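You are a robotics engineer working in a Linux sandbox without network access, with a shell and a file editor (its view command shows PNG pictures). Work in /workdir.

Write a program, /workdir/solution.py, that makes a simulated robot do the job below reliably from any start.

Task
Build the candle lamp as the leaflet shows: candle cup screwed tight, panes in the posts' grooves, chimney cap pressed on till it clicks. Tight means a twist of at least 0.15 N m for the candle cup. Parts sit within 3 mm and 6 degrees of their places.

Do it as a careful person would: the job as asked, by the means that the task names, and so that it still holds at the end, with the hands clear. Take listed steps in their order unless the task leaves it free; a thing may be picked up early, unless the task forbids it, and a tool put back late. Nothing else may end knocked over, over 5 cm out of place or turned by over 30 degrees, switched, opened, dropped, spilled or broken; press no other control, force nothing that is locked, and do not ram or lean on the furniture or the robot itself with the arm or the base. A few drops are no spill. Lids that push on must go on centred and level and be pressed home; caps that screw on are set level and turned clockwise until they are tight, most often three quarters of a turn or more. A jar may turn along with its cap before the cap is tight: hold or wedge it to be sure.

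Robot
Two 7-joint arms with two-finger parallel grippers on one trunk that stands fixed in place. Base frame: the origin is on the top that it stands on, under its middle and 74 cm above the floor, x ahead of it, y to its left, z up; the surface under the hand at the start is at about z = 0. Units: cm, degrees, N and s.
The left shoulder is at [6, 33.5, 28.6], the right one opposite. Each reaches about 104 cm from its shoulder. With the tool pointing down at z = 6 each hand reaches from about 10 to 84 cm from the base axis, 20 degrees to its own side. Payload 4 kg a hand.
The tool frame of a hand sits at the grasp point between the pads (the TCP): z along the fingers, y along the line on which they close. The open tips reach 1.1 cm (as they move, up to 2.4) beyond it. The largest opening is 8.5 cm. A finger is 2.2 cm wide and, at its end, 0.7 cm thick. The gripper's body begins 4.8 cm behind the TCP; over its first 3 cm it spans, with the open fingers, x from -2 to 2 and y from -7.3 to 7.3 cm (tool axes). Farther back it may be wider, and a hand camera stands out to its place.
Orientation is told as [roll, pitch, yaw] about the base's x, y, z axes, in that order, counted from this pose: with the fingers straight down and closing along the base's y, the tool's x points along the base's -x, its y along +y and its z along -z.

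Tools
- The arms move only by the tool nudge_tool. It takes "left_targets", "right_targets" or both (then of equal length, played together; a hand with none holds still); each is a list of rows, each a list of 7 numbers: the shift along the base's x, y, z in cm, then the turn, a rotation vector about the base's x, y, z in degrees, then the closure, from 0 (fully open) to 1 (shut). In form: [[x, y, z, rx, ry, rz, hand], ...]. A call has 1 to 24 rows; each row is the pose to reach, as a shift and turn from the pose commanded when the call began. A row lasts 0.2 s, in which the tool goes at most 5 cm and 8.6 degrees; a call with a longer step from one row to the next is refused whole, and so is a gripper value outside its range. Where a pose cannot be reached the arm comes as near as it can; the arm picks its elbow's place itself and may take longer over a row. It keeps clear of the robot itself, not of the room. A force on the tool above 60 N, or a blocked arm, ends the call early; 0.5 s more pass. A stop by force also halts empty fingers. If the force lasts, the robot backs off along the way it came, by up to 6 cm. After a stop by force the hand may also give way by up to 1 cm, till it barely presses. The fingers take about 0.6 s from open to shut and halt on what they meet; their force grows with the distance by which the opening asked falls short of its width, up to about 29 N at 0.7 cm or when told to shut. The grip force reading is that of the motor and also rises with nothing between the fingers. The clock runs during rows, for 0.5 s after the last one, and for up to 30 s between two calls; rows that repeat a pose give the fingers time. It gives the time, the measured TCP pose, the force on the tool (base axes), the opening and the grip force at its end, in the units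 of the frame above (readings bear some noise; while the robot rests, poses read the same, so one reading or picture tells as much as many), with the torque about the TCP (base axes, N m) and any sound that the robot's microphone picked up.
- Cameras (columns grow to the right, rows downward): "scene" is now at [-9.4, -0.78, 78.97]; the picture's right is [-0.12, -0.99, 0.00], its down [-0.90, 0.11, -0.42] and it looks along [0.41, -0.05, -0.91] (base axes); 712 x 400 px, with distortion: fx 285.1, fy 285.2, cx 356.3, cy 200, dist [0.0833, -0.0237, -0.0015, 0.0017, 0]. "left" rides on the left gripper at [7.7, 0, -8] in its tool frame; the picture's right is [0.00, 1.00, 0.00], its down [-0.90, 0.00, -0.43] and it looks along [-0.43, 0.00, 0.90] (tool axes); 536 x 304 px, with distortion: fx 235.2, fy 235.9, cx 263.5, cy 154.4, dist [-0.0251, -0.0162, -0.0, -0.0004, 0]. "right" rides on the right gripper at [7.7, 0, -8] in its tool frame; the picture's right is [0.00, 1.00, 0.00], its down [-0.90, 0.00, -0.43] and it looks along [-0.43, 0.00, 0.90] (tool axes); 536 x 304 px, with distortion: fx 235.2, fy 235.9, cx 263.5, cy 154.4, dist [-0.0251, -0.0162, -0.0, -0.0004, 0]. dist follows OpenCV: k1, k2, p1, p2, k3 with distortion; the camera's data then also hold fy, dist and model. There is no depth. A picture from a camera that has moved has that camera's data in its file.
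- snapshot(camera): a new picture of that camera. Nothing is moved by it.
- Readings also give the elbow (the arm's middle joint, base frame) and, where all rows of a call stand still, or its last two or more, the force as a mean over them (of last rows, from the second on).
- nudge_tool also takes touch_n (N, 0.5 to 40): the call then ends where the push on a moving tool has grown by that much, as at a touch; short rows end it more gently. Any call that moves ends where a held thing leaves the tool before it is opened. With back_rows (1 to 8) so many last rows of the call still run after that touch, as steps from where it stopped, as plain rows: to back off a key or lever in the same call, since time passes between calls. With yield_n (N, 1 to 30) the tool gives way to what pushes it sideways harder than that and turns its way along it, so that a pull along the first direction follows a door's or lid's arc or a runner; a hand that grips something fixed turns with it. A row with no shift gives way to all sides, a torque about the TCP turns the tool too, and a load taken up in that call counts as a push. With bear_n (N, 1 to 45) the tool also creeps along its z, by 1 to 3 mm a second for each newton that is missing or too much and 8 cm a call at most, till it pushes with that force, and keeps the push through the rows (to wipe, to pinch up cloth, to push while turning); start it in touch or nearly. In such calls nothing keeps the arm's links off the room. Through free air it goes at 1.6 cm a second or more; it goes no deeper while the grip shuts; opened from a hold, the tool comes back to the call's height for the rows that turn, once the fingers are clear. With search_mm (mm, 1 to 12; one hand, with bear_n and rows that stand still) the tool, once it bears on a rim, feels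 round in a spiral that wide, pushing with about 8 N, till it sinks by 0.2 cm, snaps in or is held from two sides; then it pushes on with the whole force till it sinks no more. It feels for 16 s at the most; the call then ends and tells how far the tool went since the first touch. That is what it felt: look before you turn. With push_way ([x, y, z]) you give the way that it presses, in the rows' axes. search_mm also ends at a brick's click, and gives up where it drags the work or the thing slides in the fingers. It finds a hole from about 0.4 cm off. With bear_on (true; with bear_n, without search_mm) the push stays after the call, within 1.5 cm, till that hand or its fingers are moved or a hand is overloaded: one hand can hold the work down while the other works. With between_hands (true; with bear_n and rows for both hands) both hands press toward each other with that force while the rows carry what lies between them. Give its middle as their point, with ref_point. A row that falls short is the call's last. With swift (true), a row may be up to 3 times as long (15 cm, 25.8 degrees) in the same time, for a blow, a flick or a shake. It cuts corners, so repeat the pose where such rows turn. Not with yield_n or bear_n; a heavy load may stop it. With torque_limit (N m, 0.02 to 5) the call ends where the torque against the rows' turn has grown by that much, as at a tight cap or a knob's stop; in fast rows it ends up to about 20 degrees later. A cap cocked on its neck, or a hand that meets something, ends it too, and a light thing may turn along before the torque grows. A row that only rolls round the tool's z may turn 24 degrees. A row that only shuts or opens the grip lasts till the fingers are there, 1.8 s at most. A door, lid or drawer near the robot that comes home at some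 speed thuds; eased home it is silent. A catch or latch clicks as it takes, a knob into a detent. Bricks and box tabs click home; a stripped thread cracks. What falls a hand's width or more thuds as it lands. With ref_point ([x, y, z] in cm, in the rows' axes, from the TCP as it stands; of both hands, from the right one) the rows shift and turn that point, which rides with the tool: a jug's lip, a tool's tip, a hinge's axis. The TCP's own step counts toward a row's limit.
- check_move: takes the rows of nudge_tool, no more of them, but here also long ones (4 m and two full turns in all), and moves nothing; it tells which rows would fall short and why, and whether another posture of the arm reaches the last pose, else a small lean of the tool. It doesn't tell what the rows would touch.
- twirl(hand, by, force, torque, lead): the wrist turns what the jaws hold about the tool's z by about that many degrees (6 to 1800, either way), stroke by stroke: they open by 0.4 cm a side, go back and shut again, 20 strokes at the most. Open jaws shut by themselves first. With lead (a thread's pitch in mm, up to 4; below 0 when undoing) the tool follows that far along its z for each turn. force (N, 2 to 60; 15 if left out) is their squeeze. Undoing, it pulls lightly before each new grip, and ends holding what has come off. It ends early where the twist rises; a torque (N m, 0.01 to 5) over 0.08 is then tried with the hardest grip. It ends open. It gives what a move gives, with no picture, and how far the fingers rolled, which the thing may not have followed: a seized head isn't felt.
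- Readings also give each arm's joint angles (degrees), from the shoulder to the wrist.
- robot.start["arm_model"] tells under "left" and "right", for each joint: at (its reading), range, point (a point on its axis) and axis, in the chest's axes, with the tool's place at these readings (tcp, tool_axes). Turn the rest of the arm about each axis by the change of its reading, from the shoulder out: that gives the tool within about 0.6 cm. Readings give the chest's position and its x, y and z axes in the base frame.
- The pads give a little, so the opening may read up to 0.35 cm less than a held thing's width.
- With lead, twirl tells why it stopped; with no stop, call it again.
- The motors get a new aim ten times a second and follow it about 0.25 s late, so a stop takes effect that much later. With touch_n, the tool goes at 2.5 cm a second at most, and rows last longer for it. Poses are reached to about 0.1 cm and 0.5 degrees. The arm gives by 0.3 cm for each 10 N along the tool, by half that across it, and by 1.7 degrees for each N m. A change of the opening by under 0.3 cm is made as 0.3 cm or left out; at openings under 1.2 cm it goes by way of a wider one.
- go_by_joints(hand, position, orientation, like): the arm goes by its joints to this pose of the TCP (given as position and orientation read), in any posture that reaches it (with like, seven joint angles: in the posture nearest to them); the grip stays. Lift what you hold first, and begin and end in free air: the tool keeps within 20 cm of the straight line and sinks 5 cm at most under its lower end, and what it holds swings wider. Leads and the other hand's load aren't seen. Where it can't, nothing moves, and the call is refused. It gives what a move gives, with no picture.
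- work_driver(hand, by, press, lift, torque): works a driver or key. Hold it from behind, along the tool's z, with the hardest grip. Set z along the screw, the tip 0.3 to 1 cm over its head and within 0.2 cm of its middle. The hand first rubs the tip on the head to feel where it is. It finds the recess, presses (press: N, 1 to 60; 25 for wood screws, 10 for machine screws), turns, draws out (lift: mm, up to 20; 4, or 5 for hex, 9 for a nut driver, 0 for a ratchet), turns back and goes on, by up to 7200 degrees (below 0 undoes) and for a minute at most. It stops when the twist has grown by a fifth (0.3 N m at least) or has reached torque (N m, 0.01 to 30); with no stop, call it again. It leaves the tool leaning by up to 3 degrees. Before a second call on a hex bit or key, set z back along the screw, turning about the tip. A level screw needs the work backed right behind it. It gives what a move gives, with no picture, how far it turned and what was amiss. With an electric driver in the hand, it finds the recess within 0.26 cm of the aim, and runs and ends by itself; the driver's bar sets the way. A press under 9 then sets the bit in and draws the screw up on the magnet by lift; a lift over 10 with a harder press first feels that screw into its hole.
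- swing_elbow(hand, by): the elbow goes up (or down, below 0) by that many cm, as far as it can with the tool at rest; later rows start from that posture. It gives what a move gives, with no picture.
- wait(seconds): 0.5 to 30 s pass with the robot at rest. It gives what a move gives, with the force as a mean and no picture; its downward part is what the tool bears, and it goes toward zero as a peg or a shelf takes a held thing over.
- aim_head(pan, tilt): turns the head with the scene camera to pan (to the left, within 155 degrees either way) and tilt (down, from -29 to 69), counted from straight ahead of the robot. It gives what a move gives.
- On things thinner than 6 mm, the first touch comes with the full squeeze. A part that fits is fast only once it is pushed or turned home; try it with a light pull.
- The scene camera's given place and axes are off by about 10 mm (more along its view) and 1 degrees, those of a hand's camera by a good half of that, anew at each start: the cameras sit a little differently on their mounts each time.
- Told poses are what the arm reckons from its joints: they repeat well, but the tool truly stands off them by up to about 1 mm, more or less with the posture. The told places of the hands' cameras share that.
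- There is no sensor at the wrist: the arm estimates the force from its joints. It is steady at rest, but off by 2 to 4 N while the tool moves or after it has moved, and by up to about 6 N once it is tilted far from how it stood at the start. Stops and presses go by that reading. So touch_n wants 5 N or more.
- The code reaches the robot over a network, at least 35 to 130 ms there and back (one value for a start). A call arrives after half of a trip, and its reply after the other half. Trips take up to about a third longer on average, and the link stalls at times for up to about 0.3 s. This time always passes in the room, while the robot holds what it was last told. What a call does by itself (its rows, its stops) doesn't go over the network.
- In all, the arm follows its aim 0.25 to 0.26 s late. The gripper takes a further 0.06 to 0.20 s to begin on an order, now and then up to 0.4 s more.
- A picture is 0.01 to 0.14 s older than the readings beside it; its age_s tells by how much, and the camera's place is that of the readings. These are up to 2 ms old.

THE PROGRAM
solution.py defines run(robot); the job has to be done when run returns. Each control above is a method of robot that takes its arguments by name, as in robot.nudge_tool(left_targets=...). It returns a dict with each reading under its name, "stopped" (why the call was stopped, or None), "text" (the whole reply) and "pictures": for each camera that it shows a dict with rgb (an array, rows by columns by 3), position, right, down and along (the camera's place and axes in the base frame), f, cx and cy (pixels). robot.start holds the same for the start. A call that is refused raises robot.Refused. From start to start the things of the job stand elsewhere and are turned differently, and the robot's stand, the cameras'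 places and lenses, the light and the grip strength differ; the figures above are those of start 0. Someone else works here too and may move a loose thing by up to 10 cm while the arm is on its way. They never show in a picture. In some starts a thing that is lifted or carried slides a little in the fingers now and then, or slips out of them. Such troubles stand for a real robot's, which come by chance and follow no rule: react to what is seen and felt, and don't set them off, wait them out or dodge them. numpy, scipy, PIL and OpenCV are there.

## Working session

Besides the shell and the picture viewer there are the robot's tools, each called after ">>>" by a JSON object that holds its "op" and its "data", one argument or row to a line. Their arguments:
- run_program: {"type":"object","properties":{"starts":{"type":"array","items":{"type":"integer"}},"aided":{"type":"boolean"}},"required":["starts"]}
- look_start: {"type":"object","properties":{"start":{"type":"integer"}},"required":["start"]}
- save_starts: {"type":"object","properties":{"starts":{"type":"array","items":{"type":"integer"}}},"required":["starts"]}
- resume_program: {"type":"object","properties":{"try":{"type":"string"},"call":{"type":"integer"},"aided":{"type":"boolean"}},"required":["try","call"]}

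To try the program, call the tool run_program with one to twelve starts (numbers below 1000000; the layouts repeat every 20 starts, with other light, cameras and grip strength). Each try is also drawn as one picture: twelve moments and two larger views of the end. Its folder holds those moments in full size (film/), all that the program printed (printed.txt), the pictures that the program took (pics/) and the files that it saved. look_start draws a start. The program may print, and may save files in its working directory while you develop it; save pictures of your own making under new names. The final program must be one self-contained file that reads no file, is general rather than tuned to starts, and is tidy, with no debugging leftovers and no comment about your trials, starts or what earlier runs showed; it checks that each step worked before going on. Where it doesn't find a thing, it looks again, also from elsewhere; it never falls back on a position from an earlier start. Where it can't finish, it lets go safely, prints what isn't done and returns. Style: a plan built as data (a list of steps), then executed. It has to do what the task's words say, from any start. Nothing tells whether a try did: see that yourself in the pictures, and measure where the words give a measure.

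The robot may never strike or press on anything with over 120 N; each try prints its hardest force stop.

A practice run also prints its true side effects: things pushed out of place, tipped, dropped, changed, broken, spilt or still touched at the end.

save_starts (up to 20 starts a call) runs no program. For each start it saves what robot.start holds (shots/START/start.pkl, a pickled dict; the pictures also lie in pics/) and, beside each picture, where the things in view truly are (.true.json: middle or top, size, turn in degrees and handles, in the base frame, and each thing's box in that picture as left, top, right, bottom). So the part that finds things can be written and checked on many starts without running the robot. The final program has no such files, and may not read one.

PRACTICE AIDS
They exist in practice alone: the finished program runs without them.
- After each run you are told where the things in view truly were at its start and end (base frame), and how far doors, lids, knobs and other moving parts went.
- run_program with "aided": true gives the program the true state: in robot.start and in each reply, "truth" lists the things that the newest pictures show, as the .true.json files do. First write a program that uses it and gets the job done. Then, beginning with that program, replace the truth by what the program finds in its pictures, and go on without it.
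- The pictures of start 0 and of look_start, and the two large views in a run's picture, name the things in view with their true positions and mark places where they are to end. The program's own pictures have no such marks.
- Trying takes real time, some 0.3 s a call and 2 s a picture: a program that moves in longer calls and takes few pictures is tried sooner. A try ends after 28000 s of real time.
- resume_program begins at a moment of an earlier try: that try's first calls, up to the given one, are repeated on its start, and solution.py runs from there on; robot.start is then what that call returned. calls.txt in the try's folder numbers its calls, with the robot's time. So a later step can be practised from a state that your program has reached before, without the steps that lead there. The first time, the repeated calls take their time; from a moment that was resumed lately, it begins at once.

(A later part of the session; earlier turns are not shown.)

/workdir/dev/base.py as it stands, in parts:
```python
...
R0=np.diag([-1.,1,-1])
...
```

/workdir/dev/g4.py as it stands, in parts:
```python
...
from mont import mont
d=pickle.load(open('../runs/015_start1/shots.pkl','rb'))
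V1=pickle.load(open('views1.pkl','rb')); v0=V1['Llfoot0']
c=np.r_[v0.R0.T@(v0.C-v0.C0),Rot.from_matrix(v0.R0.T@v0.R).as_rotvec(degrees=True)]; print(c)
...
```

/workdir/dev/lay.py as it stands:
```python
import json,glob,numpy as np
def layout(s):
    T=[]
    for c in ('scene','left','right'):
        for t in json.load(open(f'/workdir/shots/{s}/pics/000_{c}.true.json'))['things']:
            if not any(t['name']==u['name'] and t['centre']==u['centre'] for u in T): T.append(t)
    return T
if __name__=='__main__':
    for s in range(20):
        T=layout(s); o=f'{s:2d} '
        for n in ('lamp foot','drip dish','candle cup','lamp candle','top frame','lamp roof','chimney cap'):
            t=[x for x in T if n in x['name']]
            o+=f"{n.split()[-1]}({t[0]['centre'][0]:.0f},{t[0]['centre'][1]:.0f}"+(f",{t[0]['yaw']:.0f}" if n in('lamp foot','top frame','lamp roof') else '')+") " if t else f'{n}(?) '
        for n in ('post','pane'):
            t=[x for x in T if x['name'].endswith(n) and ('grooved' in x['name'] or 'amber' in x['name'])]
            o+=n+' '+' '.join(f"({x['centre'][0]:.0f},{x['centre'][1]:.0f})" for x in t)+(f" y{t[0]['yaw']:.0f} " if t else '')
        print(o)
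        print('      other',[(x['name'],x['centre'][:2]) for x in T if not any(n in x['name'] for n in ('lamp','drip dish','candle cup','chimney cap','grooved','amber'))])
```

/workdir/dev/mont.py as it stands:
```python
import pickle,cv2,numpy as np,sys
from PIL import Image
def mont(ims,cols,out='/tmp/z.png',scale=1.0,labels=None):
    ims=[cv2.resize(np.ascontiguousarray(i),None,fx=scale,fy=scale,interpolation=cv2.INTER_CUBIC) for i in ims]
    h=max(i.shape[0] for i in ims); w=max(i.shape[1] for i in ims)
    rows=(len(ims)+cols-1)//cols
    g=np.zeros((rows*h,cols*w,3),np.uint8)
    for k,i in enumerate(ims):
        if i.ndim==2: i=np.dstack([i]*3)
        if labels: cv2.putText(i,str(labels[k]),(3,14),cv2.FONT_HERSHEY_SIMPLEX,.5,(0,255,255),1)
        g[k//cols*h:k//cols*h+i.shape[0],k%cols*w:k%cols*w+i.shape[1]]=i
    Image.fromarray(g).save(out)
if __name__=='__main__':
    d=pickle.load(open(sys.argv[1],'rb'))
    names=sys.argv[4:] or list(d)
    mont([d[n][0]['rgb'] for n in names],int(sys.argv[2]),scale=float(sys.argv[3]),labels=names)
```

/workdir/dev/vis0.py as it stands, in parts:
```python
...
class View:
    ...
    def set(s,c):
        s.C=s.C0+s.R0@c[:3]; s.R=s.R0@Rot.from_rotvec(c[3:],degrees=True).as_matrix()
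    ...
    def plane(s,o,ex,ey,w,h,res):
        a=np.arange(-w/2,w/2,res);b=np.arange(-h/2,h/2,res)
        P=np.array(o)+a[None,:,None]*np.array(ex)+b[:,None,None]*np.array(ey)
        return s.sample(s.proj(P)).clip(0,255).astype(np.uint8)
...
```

View /tmp/z.png

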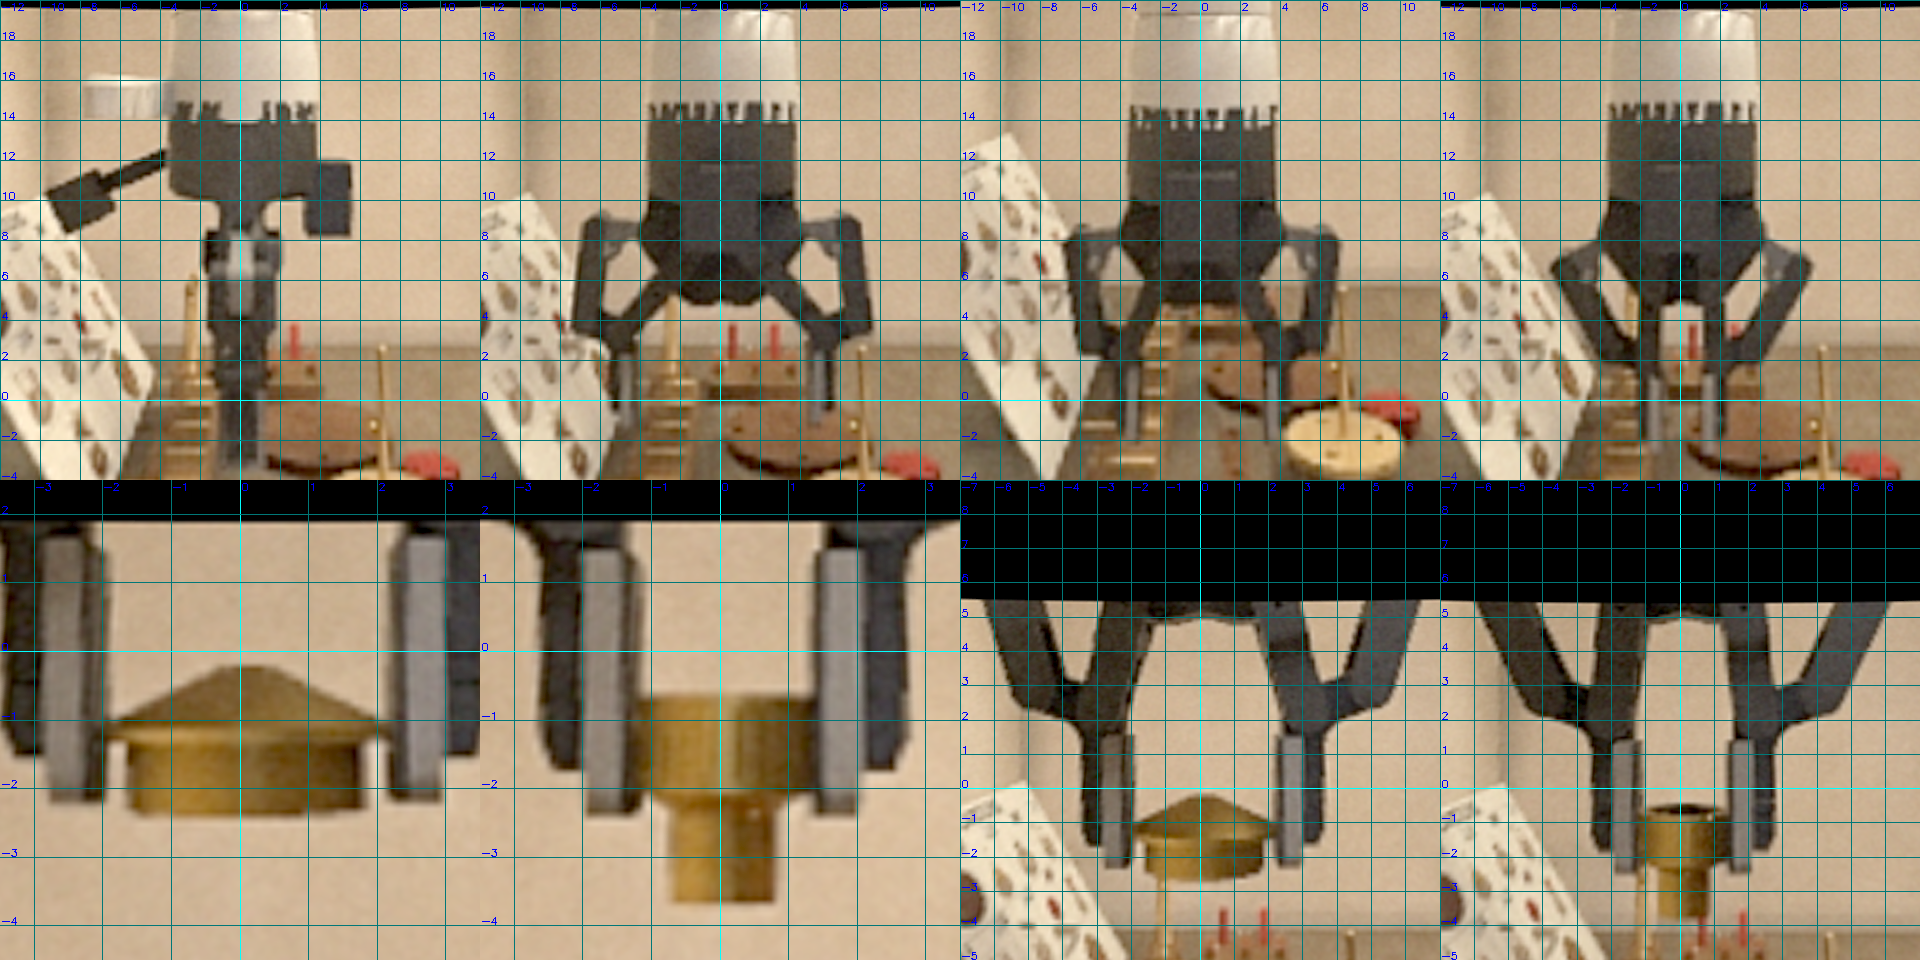

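```bash
cd /workdir/dev; cat > /tmp/q.py <<'E'
import pickle,numpy as np,sys
sys.path.insert(0,'.')
from lay import layout
np.set_printoptions(precision=1,suppress=True,linewidth=200)
for s in range(20):
    d=pickle.load(open(f'../shots/{s}/start.pkl','rb')); p=d['pictures']['scene']
    c=np.array(p['position']); a=np.array(p['along']); aim=c-a*c[2]/a[2]
    T=[t for t in layout(s) if any(n in t['name'] for n in ('lamp ','drip','candle cup','chimney','grooved','amber')) and 'leaflet' not in t['name']]
    P=np.array([t['centre'][:2] for t in T])
    m=d['arm_model']['right']
    print(s,'aim',aim[:2],'rel',P.min(0)-[0,aim[1]],P.max(0)-[0,aim[1]],d['head pan, tilt'],'L',d['left_position'],d['left_orientation'],'R',d['right_position'],d['right_orientation'],d['chest position'])
print(d['arm_model']['right'])
E
python3 /tmp/q.py
```

```text
0 aim [26.5 -5.1] rel [  8.2 -21.8] [44.7 22.9] [-6.8, 65.4] L [44.23, 12.71, 26.27] [0.0, 0.0, 0.1] R [42.17, -18.18, 34.09] [0.0, -0.1, 0.1] [0.01, -0.01, 28.58]
1 aim [33.8 -7.6] rel [ 9.3 -4.5] [45.1 35.2] [-8.6, 61.5] L [46.93, 41.59, 29.27] [0.0, 0.0, 0.0] R [37.46, -3.75, 32.65] [0.0, -0.1, -0.1] [-0.0, 0.01, 28.57]
2 aim [25.4 -6.5] rel [  6.3 -13.6] [45.3 34.1] [-8.9, 65.9] L [52.78, 35.91, 28.66] [0.0, -0.1, 0.0] R [37.34, -4.48, 28.74] [0.0, -0.2, 0.0] [0.0, -0.0, 28.58]
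3 aim [26.5 -6.6] rel [  1.9 -29.4] [49.3 24.1] [-8.8, 65.3] L [42.97, 16.42, 35.05] [0.0, 0.0, -0.1] R [50.05, -21.15, 30.14] [0.0, 0.0, 0.0] [-0.0, 0.0, 28.6]
4 aim [28.3  4.7] rel [  9.7 -28.2] [44.3 18.1] [6.0, 64.5] L [47.97, 25.49, 28.59] [0.1, 0.0, 0.0] R [42.47, -17.7, 32.54] [0.1, -0.1, 0.0] [-0.0, -0.0, 28.58]
5 aim [24.3 10.3] rel [ 13.8 -24.1] [41.5 27. ] [14.4, 66.1] L [49.36, 51.41, 27.11] [-0.1, 0.0, -0.1] R [37.62, 0.91, 33.97] [0.0, 0.0, 0.0] [0.01, 0.01, 28.57]
6 aim [25.2 -7.5] rel [  7.9 -27.6] [44.3 25.8] [-10.3, 65.9] L [44.18, 12.75, 28.57] [0.0, 0.0, 0.0] R [47.52, -26.35, 29.38] [0.0, 0.0, -0.1] [-0.0, 0.01, 28.59]
7 aim [21.3 -6.9] rel [  0.4 -18.9] [39.7 24.5] [-10.5, 68.0] L [44.85, 10.11, 24.56] [0.0, 0.0, 0.1] R [49.72, -21.97, 29.92] [0.0, 0.0, 0.0] [-0.01, 0.01, 28.57]
8 aim [28.1 -6. ] rel [ 13.8 -27.7] [37.9 23.2] [-7.8, 64.5] L [44.52, 11.56, 29.69] [0.0, 0.1, 0.0] R [48.0, -25.48, 26.38] [0.0, 0.1, 0.0] [0.01, -0.0, 28.58]
9 aim [ 28.5 -10.8] rel [ 10.9 -24.9] [40.8 27.6] [-13.6, 63.8] L [43.49, 14.85, 32.81] [0.0, 0.0, 0.0] R [46.83, -27.62, 34.85] [-0.1, -0.1, 0.0] [-0.01, -0.02, 28.58]
10 aim [ 16.8 -44.9] rel [ 10.9 -18. ] [54.5 33.3] [-53.8, 58.9] L [54.34, -0.48, 30.53] [0.0, -0.1, 0.0] R [39.18, -52.15, 32.18] [0.1, -0.1, 0.0] [0.0, -0.01, 28.59]
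11 aim [ 11.8 -33.3] rel [ 10.  -32.1] [40.6 19.2] [-50.1, 65.1] L [37.68, -1.17, 24.73] [0.0, -0.1, 0.0] R [43.66, -58.74, 24.27] [0.0, 0.0, 0.1] [-0.01, -0.0, 28.58]
12 aim [ 24.9 -17.2] rel [ 19.7 -18.5] [45.2 35. ] [-22.8, 64.6] L [44.63, 11.14, 28.66] [0.0, 0.0, 0.1] R [49.08, -23.43, 30.84] [0.1, -0.1, -0.1] [0.0, 0.0, 28.57]
13 aim [ 19.9 -57.5] rel [11.1 -5.1] [41.4 45.1] [-58.0, 53.5] L [54.36, -1.18, 30.72] [0.0, -0.1, 0.0] R [46.01, -59.52, 27.36] [0.0, 0.0, 0.1] [-0.0, -0.0, 28.57]
14 aim [21.2  9.8] rel [ 10.7 -26.4] [45.  17.8] [14.7, 67.8] L [43.77, 32.21, 28.13] [0.0, 0.0, 0.2] R [53.56, -9.1, 27.59] [0.0, -0.1, 0.0] [-0.01, 0.0, 28.56]
15 aim [32.   4.7] rel [ 18.1 -29.7] [45.2 21.2] [5.6, 62.6] L [44.34, 31.51, 28.83] [0.0, -0.2, -0.1] R [45.25, -8.22, 34.55] [0.0, 0.0, -0.1] [-0.01, -0.01, 28.59]
16 aim [29.1  9.8] rel [ 11.7 -26.1] [51.2 13. ] [12.3, 63.6] L [46.79, 27.68, 27.63] [0.0, 0.0, 0.1] R [36.37, -9.71, 34.37] [0.0, 0.0, 0.0] [0.01, -0.01, 28.58]
17 aim [20.3 -5.3] rel [  9.9 -30.8] [42.8 23.9] [-8.3, 68.8] L [42.77, 16.85, 26.5] [0.0, 0.0, 0.0] R [47.84, -25.72, 25.49] [0.0, 0.0, 0.0] [-0.0, 0.01, 28.59]
18 aim [ 32.  -33.8] rel [  9.4 -28.1] [44.5 21.6] [-35.1, 57.5] L [45.23, -8.38, 30.38] [0.0, -0.1, 0.0] R [35.98, -51.42, 34.74] [-0.1, 0.0, 0.0] [0.01, -0.01, 28.57]
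19 aim [ 1.5 42.1] rel [  7.  -22.9] [44.8 26. ] [67.4, 63.9] L [17.05, 66.23, 33.29] [0.0, -0.1, -0.1] R [45.01, 9.02, 27.82] [0.0, 0.0, 0.0] [0.0, 0.0, 28.59]
{'at': [50.58, 38.19, 7.79, 57.1, -4.85, 85.02, 135.96], 'range': [[-175.0, 175.0], [-126.0, 126.0], [-175.0, 175.0], [2.0, 145.0], [-175.0, 175.0], [-117.0, 117.0], [-175.0, 175.0]], 'point': [[6.0, -33.0, -12.83], [6.42, -33.34, 0.0], [15.17, -23.7, 16.54], [22.98, -13.2, 33.02], [37.47, 1.69, 31.14], [45.05, 9.03, 30.22], [45.02, 9.04, 13.47]], 'axis': [[0.0, 0.0, 1.0], [-0.7725, 0.635, 0.0], [-0.3927, -0.4776, -0.7859], [-0.6977, 0.7115, -0.0838], [-0.7164, -0.6922, 0.0874], [-0.6948, 0.7192, 0.0004], [0.0007, 0.0002, 1.0]], 'slides': [False, False, False, False, False, False, False], 'tcp': [45.01, 9.04, -0.73], 'tool_axes': [[-1.0, 0.0005, 0.0007], [0.0005, 1.0, -0.0002], [-0.0007, -0.0002, -1.0]]}
```

```bash
mkdir -p /workdir/src && cd /workdir/src && cat > a_geom.py <<'E'
"""Builds the candle lamp: dish, cup, candle, posts, panes, top frame, roof and chimney cap.

Lengths are in cm and angles in degrees. A pose is a 4 x 4 matrix in the robot's base frame.
"""
from dataclasses import dataclass, field

import cv2
import numpy as np
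from scipy.optimize import linear_sum_assignment
from scipy.spatial.transform import Rotation


class Trouble(Exception):
    """A step did not go as planned."""


# ---------------------------------------------------------------- poses

def pose(x=0.0, y=0.0, z=0.0, yaw=0.0, pitch=0.0, roll=0.0):
    """The pose, or array of poses, with this place and these turns about z, y and x."""
    x, y, z, yaw, pitch, roll = np.broadcast_arrays(x, y, z, yaw, pitch, roll)
    angles = np.stack([yaw, pitch, roll], -1).reshape(-1, 3)
    out = np.zeros(x.shape + (4, 4))
    out[..., :3, :3] = Rotation.from_euler('ZYX', angles, degrees=True).as_matrix().reshape(x.shape + (3, 3))
    out[..., :, 3] = np.stack([x, y, z, np.ones(x.shape)], -1)
    return out


def unpose(T):
    """x, y, z, yaw, pitch and roll of a pose."""
    return np.r_[T[:3, 3], Rotation.from_matrix(T[:3, :3]).as_euler('ZYX', degrees=True)]


def shifted(T, dx=0.0, dy=0.0, dz=0.0):
    return pose(dx, dy, dz) @ T


def carry(T, points):
    """Points given in the frame T (or in each of several), in the frame that T is given in."""
    return points @ np.swapaxes(T[..., :3, :3], -1, -2) + T[..., None, :3, 3]


def wrap(angle, period=360.0):
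    return (angle + period / 2) % period - period / 2


def norm(v):
    return np.linalg.norm(v, axis=-1)


def unit(v):
    return v / np.maximum(norm(v), 1e-9)[..., None]


def turn_between(A, B):
    return Rotation.from_matrix(B[:3, :3] @ A[:3, :3].T).as_rotvec(degrees=True)


def tilt_of(T):
    return np.degrees(np.arccos(np.clip(T[2, 2], -1, 1)))


inv = np.linalg.inv
DOWN = np.diag([-1.0, 1.0, -1.0, 1.0])      # the tool's axes with the fingers straight down

E
cat > c_arm.py <<'E'

# ---------------------------------------------------------------- the arms

SHOULDER = {'left': np.array([6.0, 33.5, 28.6]), 'right': np.array([6.0, -33.5, 28.6])}
UPPER_ARM, FOREARM, HAND = 42.08, 31.43, 30.95
JOINT_LIMITS = np.array([[-175, 175], [-126, 126], [-175, 175], [2, 145], [-175, 175], [-117, 117], [-175, 175]])
FULL_OPENING = 8.5


def posture(side, T, swivel=8.0):
    """Joint angles, elbow and wrist for tool poses, with the elbow up and swung a little outward."""
    mirror = np.array([1.0, -1.0 if side == 'left' else 1.0, 1.0])
    R = T[..., :3, :3] * mirror[:, None] * mirror
    reach = T[..., :3, 3] * mirror - HAND * R[..., 2] - SHOULDER['right']
    span = norm(reach)[..., None]
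    q4 = np.degrees(np.arccos(np.clip((span[..., 0] ** 2 - UPPER_ARM ** 2 - FOREARM ** 2)
                                      / (2 * UPPER_ARM * FOREARM), -1, 1)))
    ahead = reach / span
    up = unit([0, 0, 1.0] - ahead[..., 2:] * ahead)
    along = np.minimum((span ** 2 + UPPER_ARM ** 2 - FOREARM ** 2) / (2 * span), UPPER_ARM)
    swing = np.cos(np.radians(swivel)) * up + np.sin(np.radians(swivel)) * np.cross(ahead, up)
    elbow = along * ahead + np.sqrt(UPPER_ARM ** 2 - along ** 2) * swing
    q1 = np.degrees(np.arctan2(elbow[..., 1], elbow[..., 0]))
    q2 = np.degrees(np.arccos(np.clip(elbow[..., 2] / UPPER_ARM, -1, 1)))
    backward = np.abs(wrap(q1 - np.degrees(np.arctan2(reach[..., 1], reach[..., 0])))) > 100
    q1, q2 = np.where(backward, wrap(q1 + 180), q1), np.where(backward, -q2, q2)
    upper = pose(yaw=q1, pitch=q2)[..., :3, :3]
    fore = np.einsum('...ij,...i->...j', upper, reach - elbow)
    q3 = -np.degrees(np.arctan2(fore[..., 1], fore[..., 0]))
    W = np.swapaxes(upper @ pose(yaw=-q3, pitch=q4)[..., :3, :3], -1, -2) @ R * [-1, -1, 1]
    q5 = -np.degrees(np.arctan2(W[..., 1, 2], W[..., 0, 2]))
    q6 = np.degrees(np.arccos(np.clip(W[..., 2, 2], -1, 1)))
    q7 = -np.degrees(np.arctan2(W[..., 2, 1], -W[..., 2, 0]))
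    return (np.stack([q1, q2, q3, q4, q5, q6, q7], -1),
            (elbow + SHOULDER['right']) * mirror, (reach + SHOULDER['right']) * mirror)


def joint_slack(side, T):
    """How much of a comfortable distance from its limits the tightest joint keeps: 1 is all, below 0 none."""
    q = posture(side, T)[0]
    low = np.array([-165, -115, -165, 14, -125, 12, -166])
    high = np.array([165, 115, 165, 143.5, 125, 114, 166])
    ease = np.array([20, 15, 20, 16, 40, 20, 25])
    ease_high = np.array([20, 15, 20, 5, 40, 10, 25])
    return np.minimum(np.minimum((q - low) / ease, (high - q) / ease_high).min(-1), 1.0)


def links(side, T):
    """Points along the forearm and the hand for tool poses."""
    _, elbow, wrist = posture(side, T)
    share = np.linspace(0, 1, 5)[:, None]
    elbow, wrist, tcp = elbow[..., None, :], wrist[..., None, :], T[..., None, :3, 3]
    return np.concatenate([elbow + share * (wrist - elbow), wrist + share[1:] * (tcp - wrist)], -2)


def tip_length(opening):
    """How far the finger tips stand beyond the TCP."""
    return -3.27 + np.sqrt(5.712 ** 2 - (opening / 2 - 0.49) ** 2)


def between(A, B, step=4.8, turn=8.3, yaw_laps=0):
    """Poses from A (left out) to B in even steps; yaw_laps adds whole turns about the vertical."""
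    a, b = unpose(A @ DOWN), unpose(B @ DOWN)
    change = np.r_[b[:3] - a[:3], wrap(b[3:] - a[3:]) + [360 * yaw_laps, 0, 0]]
    count = max(1, int(np.ceil(max(norm(change[:3]) / step, norm(change[3:]) / turn) - 1e-6)))
    return list(pose(*(a + np.arange(1, count + 1)[:, None] / count * change).T) @ DOWN)


class Arm:
    """One arm: its readings, the pose last commanded, and what it holds."""

    def __init__(self, robot, side):
        self.robot, self.side = robot, side
        self.held = None                        # the part in the fingers
        self.grasp = None                       # its pose in the tool frame
        self.camera_error = np.zeros(6)
        self.sounds = []
        self.read(robot.start)
        self.aim = self.at.copy()
        self.opening = self.width

    def read(self, reply):
        roll, pitch, yaw = reply[self.side + '_orientation']
        self.at = pose(*reply[self.side + '_position'], yaw, pitch, roll) @ DOWN
        self.width = reply[self.side + '_grip_width']
        self.force = np.array(reply[self.side + '_contact_force'], float)
        self.joints = np.array(reply[self.side + '_joint angles'], float)
        if reply.get('heard'):
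            self.sounds.append(str(reply['heard']))

    def play(self, poses, **options):
        """Runs through the poses, one a row. Gives None, or 'touch', 'short' or 'stop' if it ended early."""
        poses = list(poses)
        closure = float(np.clip(1 - self.opening / FULL_OPENING, 0, 1))
        while poses:
            rows, turned, last = [], 0.0, self.aim
            for T in poses[:24]:
                turned += norm(turn_between(last, T))
                if turned > 175:
                    break
                rows.append([*map(float, np.r_[T[:3, 3] - self.aim[:3, 3], turn_between(self.aim, T)]), closure])
                last = T
            reply = self.robot.nudge_tool(**{self.side + '_targets': rows}, **options)
            self.read(reply)
            if reply['stopped'] and "on the row's line" in reply['stopped']:
                way = last[:3, 3] - self.aim[:3, 3]
                got = (self.at[:3, 3] - self.aim[:3, 3]) @ way / max(way @ way, 1e-9)
                self.aim = shifted(self.aim, *(got * way))
                return 'touch'
            if reply['stopped'] or any('out of reach' in key for key in reply):
                self.aim = self.at.copy()
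                return 'stop' if reply['stopped'] else 'short'
            self.aim, poses = last, poses[len(rows):]
        return None

    def move(self, T, step=4.8, settle=0, **options):
        return self.play(between(self.aim, T, step) + [T] * settle, **options)

    def rise(self, dz, step=4.8, **options):
        return self.move(shifted(self.aim, dz=dz), step, **options)

    def grip(self, opening):
        self.opening = opening
        return self.play([self.aim])

    def jump(self, T):
        """Goes by the joints, which also gives the arm its usual posture."""
        x, y, z, yaw, pitch, roll = map(float, unpose(T @ DOWN))
        try:
            reply = self.robot.go_by_joints(hand=self.side, position=[x, y, z], orientation=[roll, pitch, yaw],
                                            like=[float(q) for q in posture(self.side, T)[0]])
        except self.robot.Refused:
            return False
        self.read(reply)
        arrived = not reply['stopped'] and norm(self.at[:3, 3] - T[:3, 3]) < 0.4
        self.aim = T.copy() if arrived else self.at.copy()
        return arrived

E
cat > /tmp/q.py <<'E'
exec(open('a_geom.py').read()+open('c_arm.py').read())
import pickle
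np.set_printoptions(precision=1,suppress=True,linewidth=200)
class R: pass
for s in (0,1,10,19):
    R.start=pickle.load(open(f'../shots/{s}/start.pkl','rb'))
    for side in ('left','right'):
        a=Arm(R,side)
        best=min(np.arange(-40,60),key=lambda w:norm(posture(side,a.at,w)[1]-R.start[side+'_elbow']))
        print(side,best,posture(side,a.at,best)[0],a.joints)
E
python3 /tmp/q.py; grep -h "joint" ../runs/011_start1/pics/*.json | head -3; ls ../runs/011_start1 ../runs/011_start1/pics | head -30; cat ../runs/011_start1/pics/*right.json | head -c 600
```

```text
left 18 [  0.6  23.4 -40.5  91.   15.8  71.5 136.1] [  0.9  24.  -39.2  90.5  15.8  71.1 137.2]
right 17 [-16.   15.8 -51.8  87.7  12.5  82.5 143.7] [-14.8  16.7 -49.5  86.7  12.7  82.3 144.9]
left -26 [  29.    24.1   59.    90.4  -21.    77.5 -147.7] [  30.4   22.9   61.3   91.6  -20.4   77.7 -146.6]
right 2 [ 39.6  17.   -5.3  82.7   1.6  80.3 134.9] [ 40.4  16.6  -3.2  83.2   1.   80.2 136.2]
left 14 [ 28.1  41.8 -18.5  46.9  12.3  92.7 138.6] [ 28.4  41.6 -15.9  47.4  10.5  92.1 139.9]
right -8 [  -4.1   11.4   31.3   92.6   -6.2   77.6 -143.8] [  -2.6   11.    34.    93.    -6.4   77.8 -142.5]
left -2 [ -57.6    5.3   15.4   96.4   -1.5   78.5 -106.7] [ -52.4    5.4   21.8   96.3   -2.1   78.6 -105.4]
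right -4 [ 50.   38.9   5.6  55.9  -3.6  85.3 134.7] [ 50.6  38.2   7.8  57.1  -4.8  85.  136. ]
../runs/011_start1:
calls.txt
film
film.png
pics
printed.txt
shots.pkl
solution.py

../runs/011_start1/pics:
000_left.json
000_left.png
000_right.json
000_right.png
000_scene.json
000_scene.png
007_right.json
007_right.png
010_right.json
010_right.png
017_right.json
017_right.png
028_right.json
028_right.png
031_right.json
031_right.png
036_right.json
036_right.png
042_right.json
042_right.png
{"position": [29.76, -3.77, 40.74], "right": [0.0031, 1.0, -0.0001], "down": [0.9021, -0.0027, 0.4316], "along": [0.4316, -0.0015, -0.9021], "f": 235.2, "cx": 263.5, "cy": 154.4, "fy": 235.9, "dist": [-0.0251, -0.0162, -0.0, -0.0004, 0], "model": "radial", "age_s": 0.129}{"position": [25.86, 12.69, 27.06], "right": [0.0315, -0.9995, 0.0036], "down": [-0.9032, -0.0269, 0.4284], "along": [-0.4281, -0.0167, -0.9036], "f": 235.2, "cx": 263.5, "cy": 154.4, "fy": 235.9, "dist": [-0.0251, -0.0162, -0.0, -0.0004, 0], "model": "radial", "age_s": 0.13}{"position": [25.84, 12.71, 20.72], "right": [0.0315
```

```bash
cd /workdir/dev; cat > g5.py <<'E'
from vis0 import *
from mont import mont
d=pickle.load(open('../runs/015_start1/shots.pkl','rb')); d2=pickle.load(open('../runs/012_start1/shots.pkl','rb'))
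V1=pickle.load(open('views1.pkl','rb'))
def cal(v0): return np.r_[v0.R0.T@(v0.C-v0.C0),Rot.from_matrix(v0.R0.T@v0.R).as_rotvec(degrees=True)]
def grid(v,o,ex,ey,w,h,res,step):
    im=v.plane(o,ex,ey,w,h,res); im=(255*(im/255.)**.6).astype(np.uint8); ox=np.dot(o,ex); oy=np.dot(o,ey)
    for a in np.arange(-100,100,step):
        x=int((a-ox+w/2)/res); cv2.line(im,(x,0),(x,im.shape[0]),(0,120,120),1); cv2.putText(im,str(int(a*sum(ex))),(x+1,10),0,.35,(0,0,255),1)
        y=int((a-oy+h/2)/res); cv2.line(im,(0,y),(im.shape[1],y),(0,120,120),1); cv2.putText(im,str(int(a*sum(ey))),(1,y-1),0,.35,(0,0,255),1)
    return im
v=View(d['cup'][0]); v.set(cal(V1['Llfoot0']))
w=View(d2['n0held'][0]); w.set(cal(V1['Rfoot0']))
mont([grid(v,[3,2,20],[-1,0,0],[0,0,-1],40,44,.07,4),grid(v,[6,-33.5,22],[-1,0,0],[0,0,-1],40,44,.07,4),grid(w,[0,0,11],[0,-1,0],[-1,0,0],40,44,.07,4)],3)
E
python3 g5.py
```

```text
(no output)
```

View /tmp/z.png

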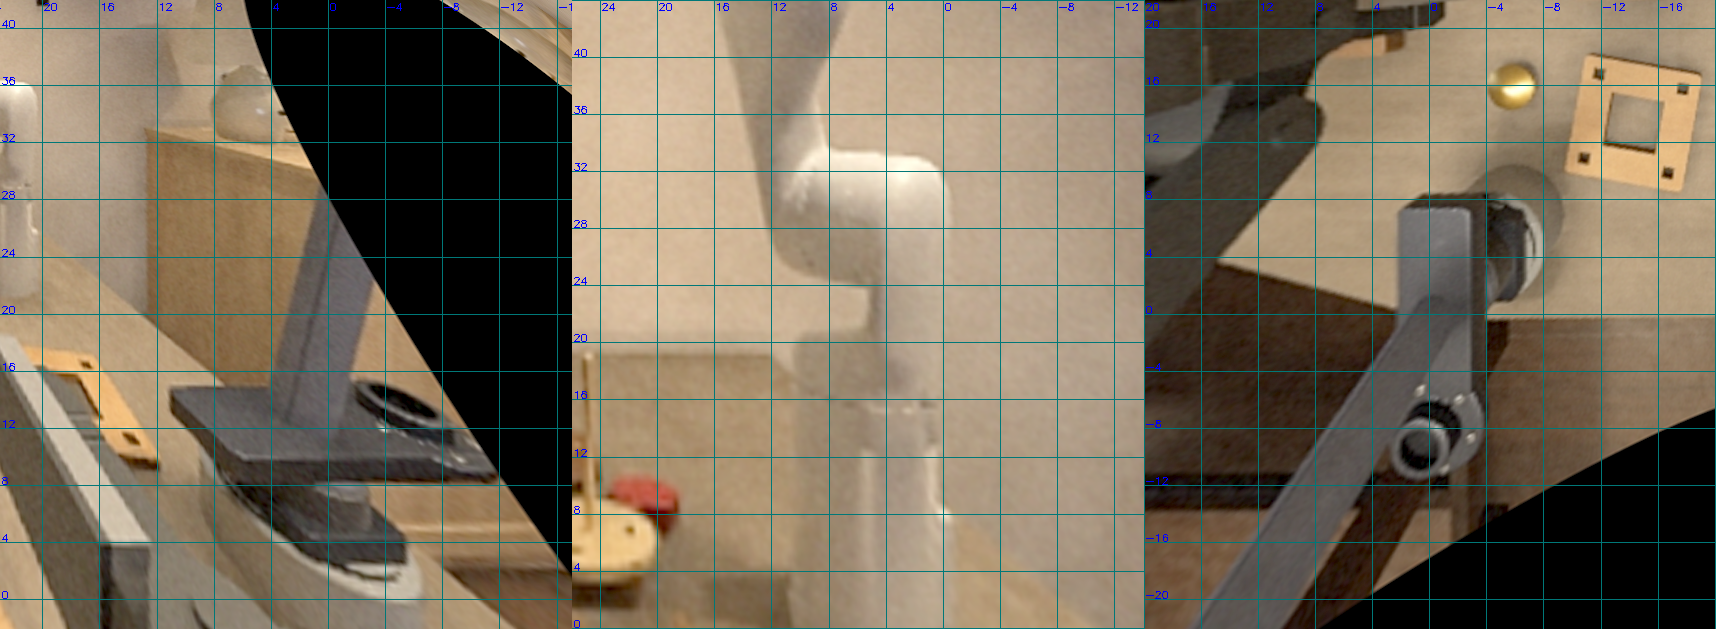

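```bash
cd /workdir/src && cat > d_space.py <<'E'

# ---------------------------------------------------------------- free space and travel

CELL = 0.5
MAP_X, MAP_Y = np.meshgrid(np.arange(-25, 75, CELL), np.arange(-100, 100, CELL), indexing='ij')


def body_heights():
    """The robot's own mast and arm columns as a height map."""
    heights = np.zeros(MAP_X.shape)
    heights[np.hypot(MAP_X - 1, MAP_Y) < 6.5] = 12
    heights[(MAP_X < 9) & (MAP_X > -12) & (np.abs(MAP_Y) < 3.5)] = 14
    pole = (MAP_X < 4) & (MAP_X > -12) & (np.abs(MAP_Y) < 2.5)
    heights[pole] = 14 + 5 * (4 - MAP_X[pole])
    for shoulder in SHOULDER.values():
        heights[np.hypot(MAP_X - shoulder[0], MAP_Y - shoulder[1]) < 5.2] = 36
    return heights


def hand_balls(opening):
    """Balls (x, y, z, radius) in the tool frame that cover fingers, gripper, camera and wrist."""
    y, tip = opening / 2, tip_length(opening)
    pivot = np.array([0, 5.2 + 0.08 * opening, -6.6 - 0.2 * opening, 1.6])
    knuckle = np.array([0, y + 2.1, tip - 5.5, 1.4])
    half = [(x, y + 0.35, tip - 0.4, 0.4) for x in (-0.7, 0, 0.7)]
    half += [(x, y + 0.68, tip - back, 0.7) for x in (-0.45, 0.45) for back in (1.3, 2.4, 3.6)]
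    half += [knuckle, (knuckle + pivot) / 2, pivot, (0, 1.6, -6.8, 2), (0, 2.2, -8.5, 2.1),
             (7.9, 1.2, -9.9, 1.9), (6.2, 2.5, -15.2, 2)]
    middle = [(-4.3, 0, -9.6, 1.9), (5.3, 0, -11.5, 1), (0, 0, -12, 4.2), (0, 0, -16, 4), (0, 0, -20, 4),
              (0, 0, -25, 4.6), (0, 0, -31, 5)]
    return np.vstack([half, np.array(half) * [1, -1, 1, 1], middle])


class Space:
    """Distances to what stands on the table, from a map of its heights."""

    def __init__(self, heights):
        heights = np.ceil(np.minimum(heights, 60) * 2) / 2
        heights = np.where(heights > 22, np.ceil(heights / 3) * 3, heights)
        self.levels = np.unique(heights[heights > 0])
        self.gaps = np.stack([cv2.distanceTransform((heights < level).astype(np.uint8), cv2.DIST_L2, 5)
                              for level in self.levels], -1) * CELL - CELL / 2

    def clearance(self, T, balls):
        """The smallest gap between the balls, riding with each tool pose, and anything on the table."""
        points = carry(T, balls[:, :3])
        i = np.clip(np.rint((points[..., 0] - MAP_X[0, 0]) / CELL).astype(int), 0, MAP_X.shape[0] - 1)
        j = np.clip(np.rint((points[..., 1] - MAP_Y[0, 0]) / CELL).astype(int), 0, MAP_X.shape[1] - 1)
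        beside, above = self.gaps[i, j], (points[..., 2:] - self.levels).astype(np.float32)
        gap = np.where(beside > 0, np.hypot(beside, np.maximum(above, 0)), np.maximum(above, -1)).min(-1)
        gap = np.where(balls[:, 3] > 1, np.minimum(gap, points[..., 2]), gap)
        return (gap - balls[:, 3]).min(-1)


def routes(start, goal, height, side):
    """Ways from start to goal that rise to this height, cross over and come down."""
    up = shifted(start, dz=max(0.0, height - start[2, 3]))
    over = shifted(goal, dz=max(0.0, height - goal[2, 3]))
    first = between(start, up) + [up] if up[2, 3] > start[2, 3] + 0.5 else []
    last = [over] + between(over, goal) if over[2, 3] > goal[2, 3] + 0.5 else []
    up, over = (up if first else start), (over if last else goal)
    chord = (over - up)[:2, 3]
    across = unit(np.array([-chord[1], chord[0]]))
    for laps in (0, -1, 1):
        for bulge in (0, 7, -7, 15, -15) if norm(chord) > 12 else (0,):
            middle = np.array(between(up, over, 4.8 / (1 + 3.2 * abs(bulge) / max(norm(chord), 1)), yaw_laps=laps))
            share = np.arange(1, len(middle) + 1) / len(middle)
            middle[:, :2, 3] += bulge * np.sin(np.pi * share)[:, None] * across
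            yield np.array(first + list(middle) + last), len(first), len(first) + len(middle)


def best_route(arm, goal, space, balls):
    """The shortest of the ways that keep clear of everything and within the joints' limits, and its fault."""
    best = (np.inf, None)
    ends = min(space.clearance(np.array([arm.aim, goal]), balls).min(), 2.0)
    lowest = min(arm.aim[2, 3], goal[2, 3])
    for height in np.arange(lowest, max(arm.aim[2, 3], goal[2, 3], 42) + 1, 3.0):
        for path, begin, end in routes(arm.aim, goal, height, arm.side):
            if len(path) * 0.02 > best[0]:
                continue
            rolls = np.r_[arm.joints[6], posture(arm.side, path)[0][:, 6]]
            slack = joint_slack(arm.side, path).min() - (np.abs(np.diff(rolls)).max() > 120) * 5
            gaps = space.clearance(path, balls)
            wanted = np.full(len(path), ends - 0.1)
            wanted[begin:end - 1] = 2.5
            fault = max(0.0, (wanted - gaps).max()) + 3 * max(0.0, -slack)
            cost = fault + len(path) * 0.02
            if cost < best[0]:
                best = (cost, path, gaps.min(), slack)
    return best[1:]


def make_room(other, arm, path, space):
    """Moves the other arm to its own side if this path comes near it."""
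    busy = links(arm.side, path[::2]).reshape(-1, 3)

    def distance(T):
        return norm(links(other.side, T)[..., None, :] - busy).min((-1, -2))

    if distance(other.aim) > 22:
        return
    outward = 1 if other.side == 'left' else -1
    bearing = outward * np.arange(10, 131, 15.0)
    x, y, _ = SHOULDER[other.side]
    spots = pose(x + 30 * np.cos(np.radians(bearing)), y + 30 * np.sin(np.radians(bearing)), 38, bearing + 180) @ DOWN
    merit = np.minimum(distance(spots), 30) - 0.02 * np.abs(bearing)
    if merit.max() > distance(other.aim) + 2:
        travel(other, spots[merit.argmax()], space)


def travel(arm, goal, space, other=None, load=None):
    """Takes the tool to the goal through free air; load is balls that cover what it holds."""
    balls = hand_balls(max(arm.opening, arm.width))
    balls = balls if load is None else np.vstack([balls, load])
    path, _, slack = best_route(arm, goal, space, balls)
    if other is not None:
        make_room(other, arm, path, space)
    if slack > -0.3:
        ended = arm.play(list(path) + [goal])
        if ended is None:
            return
        if ended == 'stop':
            raise Trouble('the %s arm was stopped on its way' % arm.side)
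    height = 27 - min(0.0, (carry(arm.aim, balls[:, :3])[:, 2] - arm.aim[2, 3]).min())
    arm.rise(max(0.0, height - arm.aim[2, 3]))
    for above in (height, height - 4, height - 8):
        if arm.jump(shifted(goal, dz=max(0.0, above - goal[2, 3]))) and arm.move(goal, settle=1) is None:
            return
    raise Trouble('the %s arm cannot get there' % arm.side)

E
cat > ../dev/rec.py <<'E'

# ---- development only
import pickle, time, sys
np.set_printoptions(precision=2, suppress=True, linewidth=220)
class Recorder:
    def __init__(s, robot):
        s._r = robot; s.start = robot.start; s.Refused = robot.Refused; s.log = []; s.last = dict(robot.start); s.tag = ''; s.truth = robot.start.get('truth')
        s.log.append(dict(kind='start', reply=s._pack(robot.start)))
    def _pack(s, rep):
        rep = dict(rep)
        if rep.get('pictures'):
            rep['pictures'] = {k: dict(v, rgb=cv2.imencode('.png', v['rgb'])[1]) for k, v in rep['pictures'].items()}
        rep.pop('text', None); rep.pop('arm_model', None)
        return rep
    def __getattr__(s, name):
        f = getattr(s._r, name)
        def call(**kw):
            rep = f(**kw)
            if name != 'snapshot' and name != 'check_move': s.last = rep
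            if rep.get('truth'): s.truth = rep['truth']
            s.log.append(dict(kind=name, args=kw, reply=s._pack(rep), tag=s.tag, t=s.last.get('t')))
            for k in rep:
                if 'out of reach' in k: print('   [short]', len(s.log) - 1, k[:5], rep[k])
            if rep.get('stopped') and "row's line" not in rep['stopped']: print('   [stop]', len(s.log) - 1, rep['stopped'])
            if rep.get('heard'): print('   [heard]', len(s.log) - 1, rep['heard'])
            if name == 'go_by_joints': print('   [jump]', len(s.log) - 1, kw['hand'], np.array(kw['position']))
            return rep
        return call
    def save(s): pickle.dump(s.log, open('log.pkl', 'wb'))
E
cat > ../dev/s1.py <<'E'
def survey_poses(centre):
    spots=[(0,0,-110),(0,0,0),(0,0,110),(-11,13,-100),(12,24,100),(-8,30,60),(14,4,-60)]
    for side,sg in (('left',1),('right',-1)):
        sh=SHOULDER[side]
        for dx,dy,roll in spots:
            p=np.array([centre[0]+dx,centre[1]+sg*dy])-sh[:2]; r=np.clip(norm(p),20,58); 
            if norm(p)>r+14: continue
            p=sh[:2]+unit(p)*r; az=np.degrees(np.arctan2(p[1]-sh[1],p[0]-sh[0]))
            yield side,pose(p[0],p[1],30,az+180+sg*roll)@DOWN
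def run(robot):
    R=Recorder(robot)
    try:
        arms={s:Arm(R,s) for s in SHOULDER}; space=Space(body_heights())
        T=[t['centre'][:2] for t in R.truth if t['name'] in('grooved post','amber pane')]
        c=np.array([29,np.mean(T,0)[1]])
        for side,G in survey_poses(c):
            a=arms[side]; a.opening=0.; t=time.process_time()
            travel(a,G,space,arms['left' if side=='right' else 'right']); R.snapshot(camera=side)
            print(side,G[:3,3],unpose(a.at@DOWN)-unpose(G@DOWN),a.joints,posture(side,G)[0],R.last['t'],round(time.process_time()-t,2))
    finally: R.save()
E
cat a_geom.py c_arm.py d_space.py ../dev/rec.py ../dev/s1.py > ../solution.py
```

```text
(no output)
```

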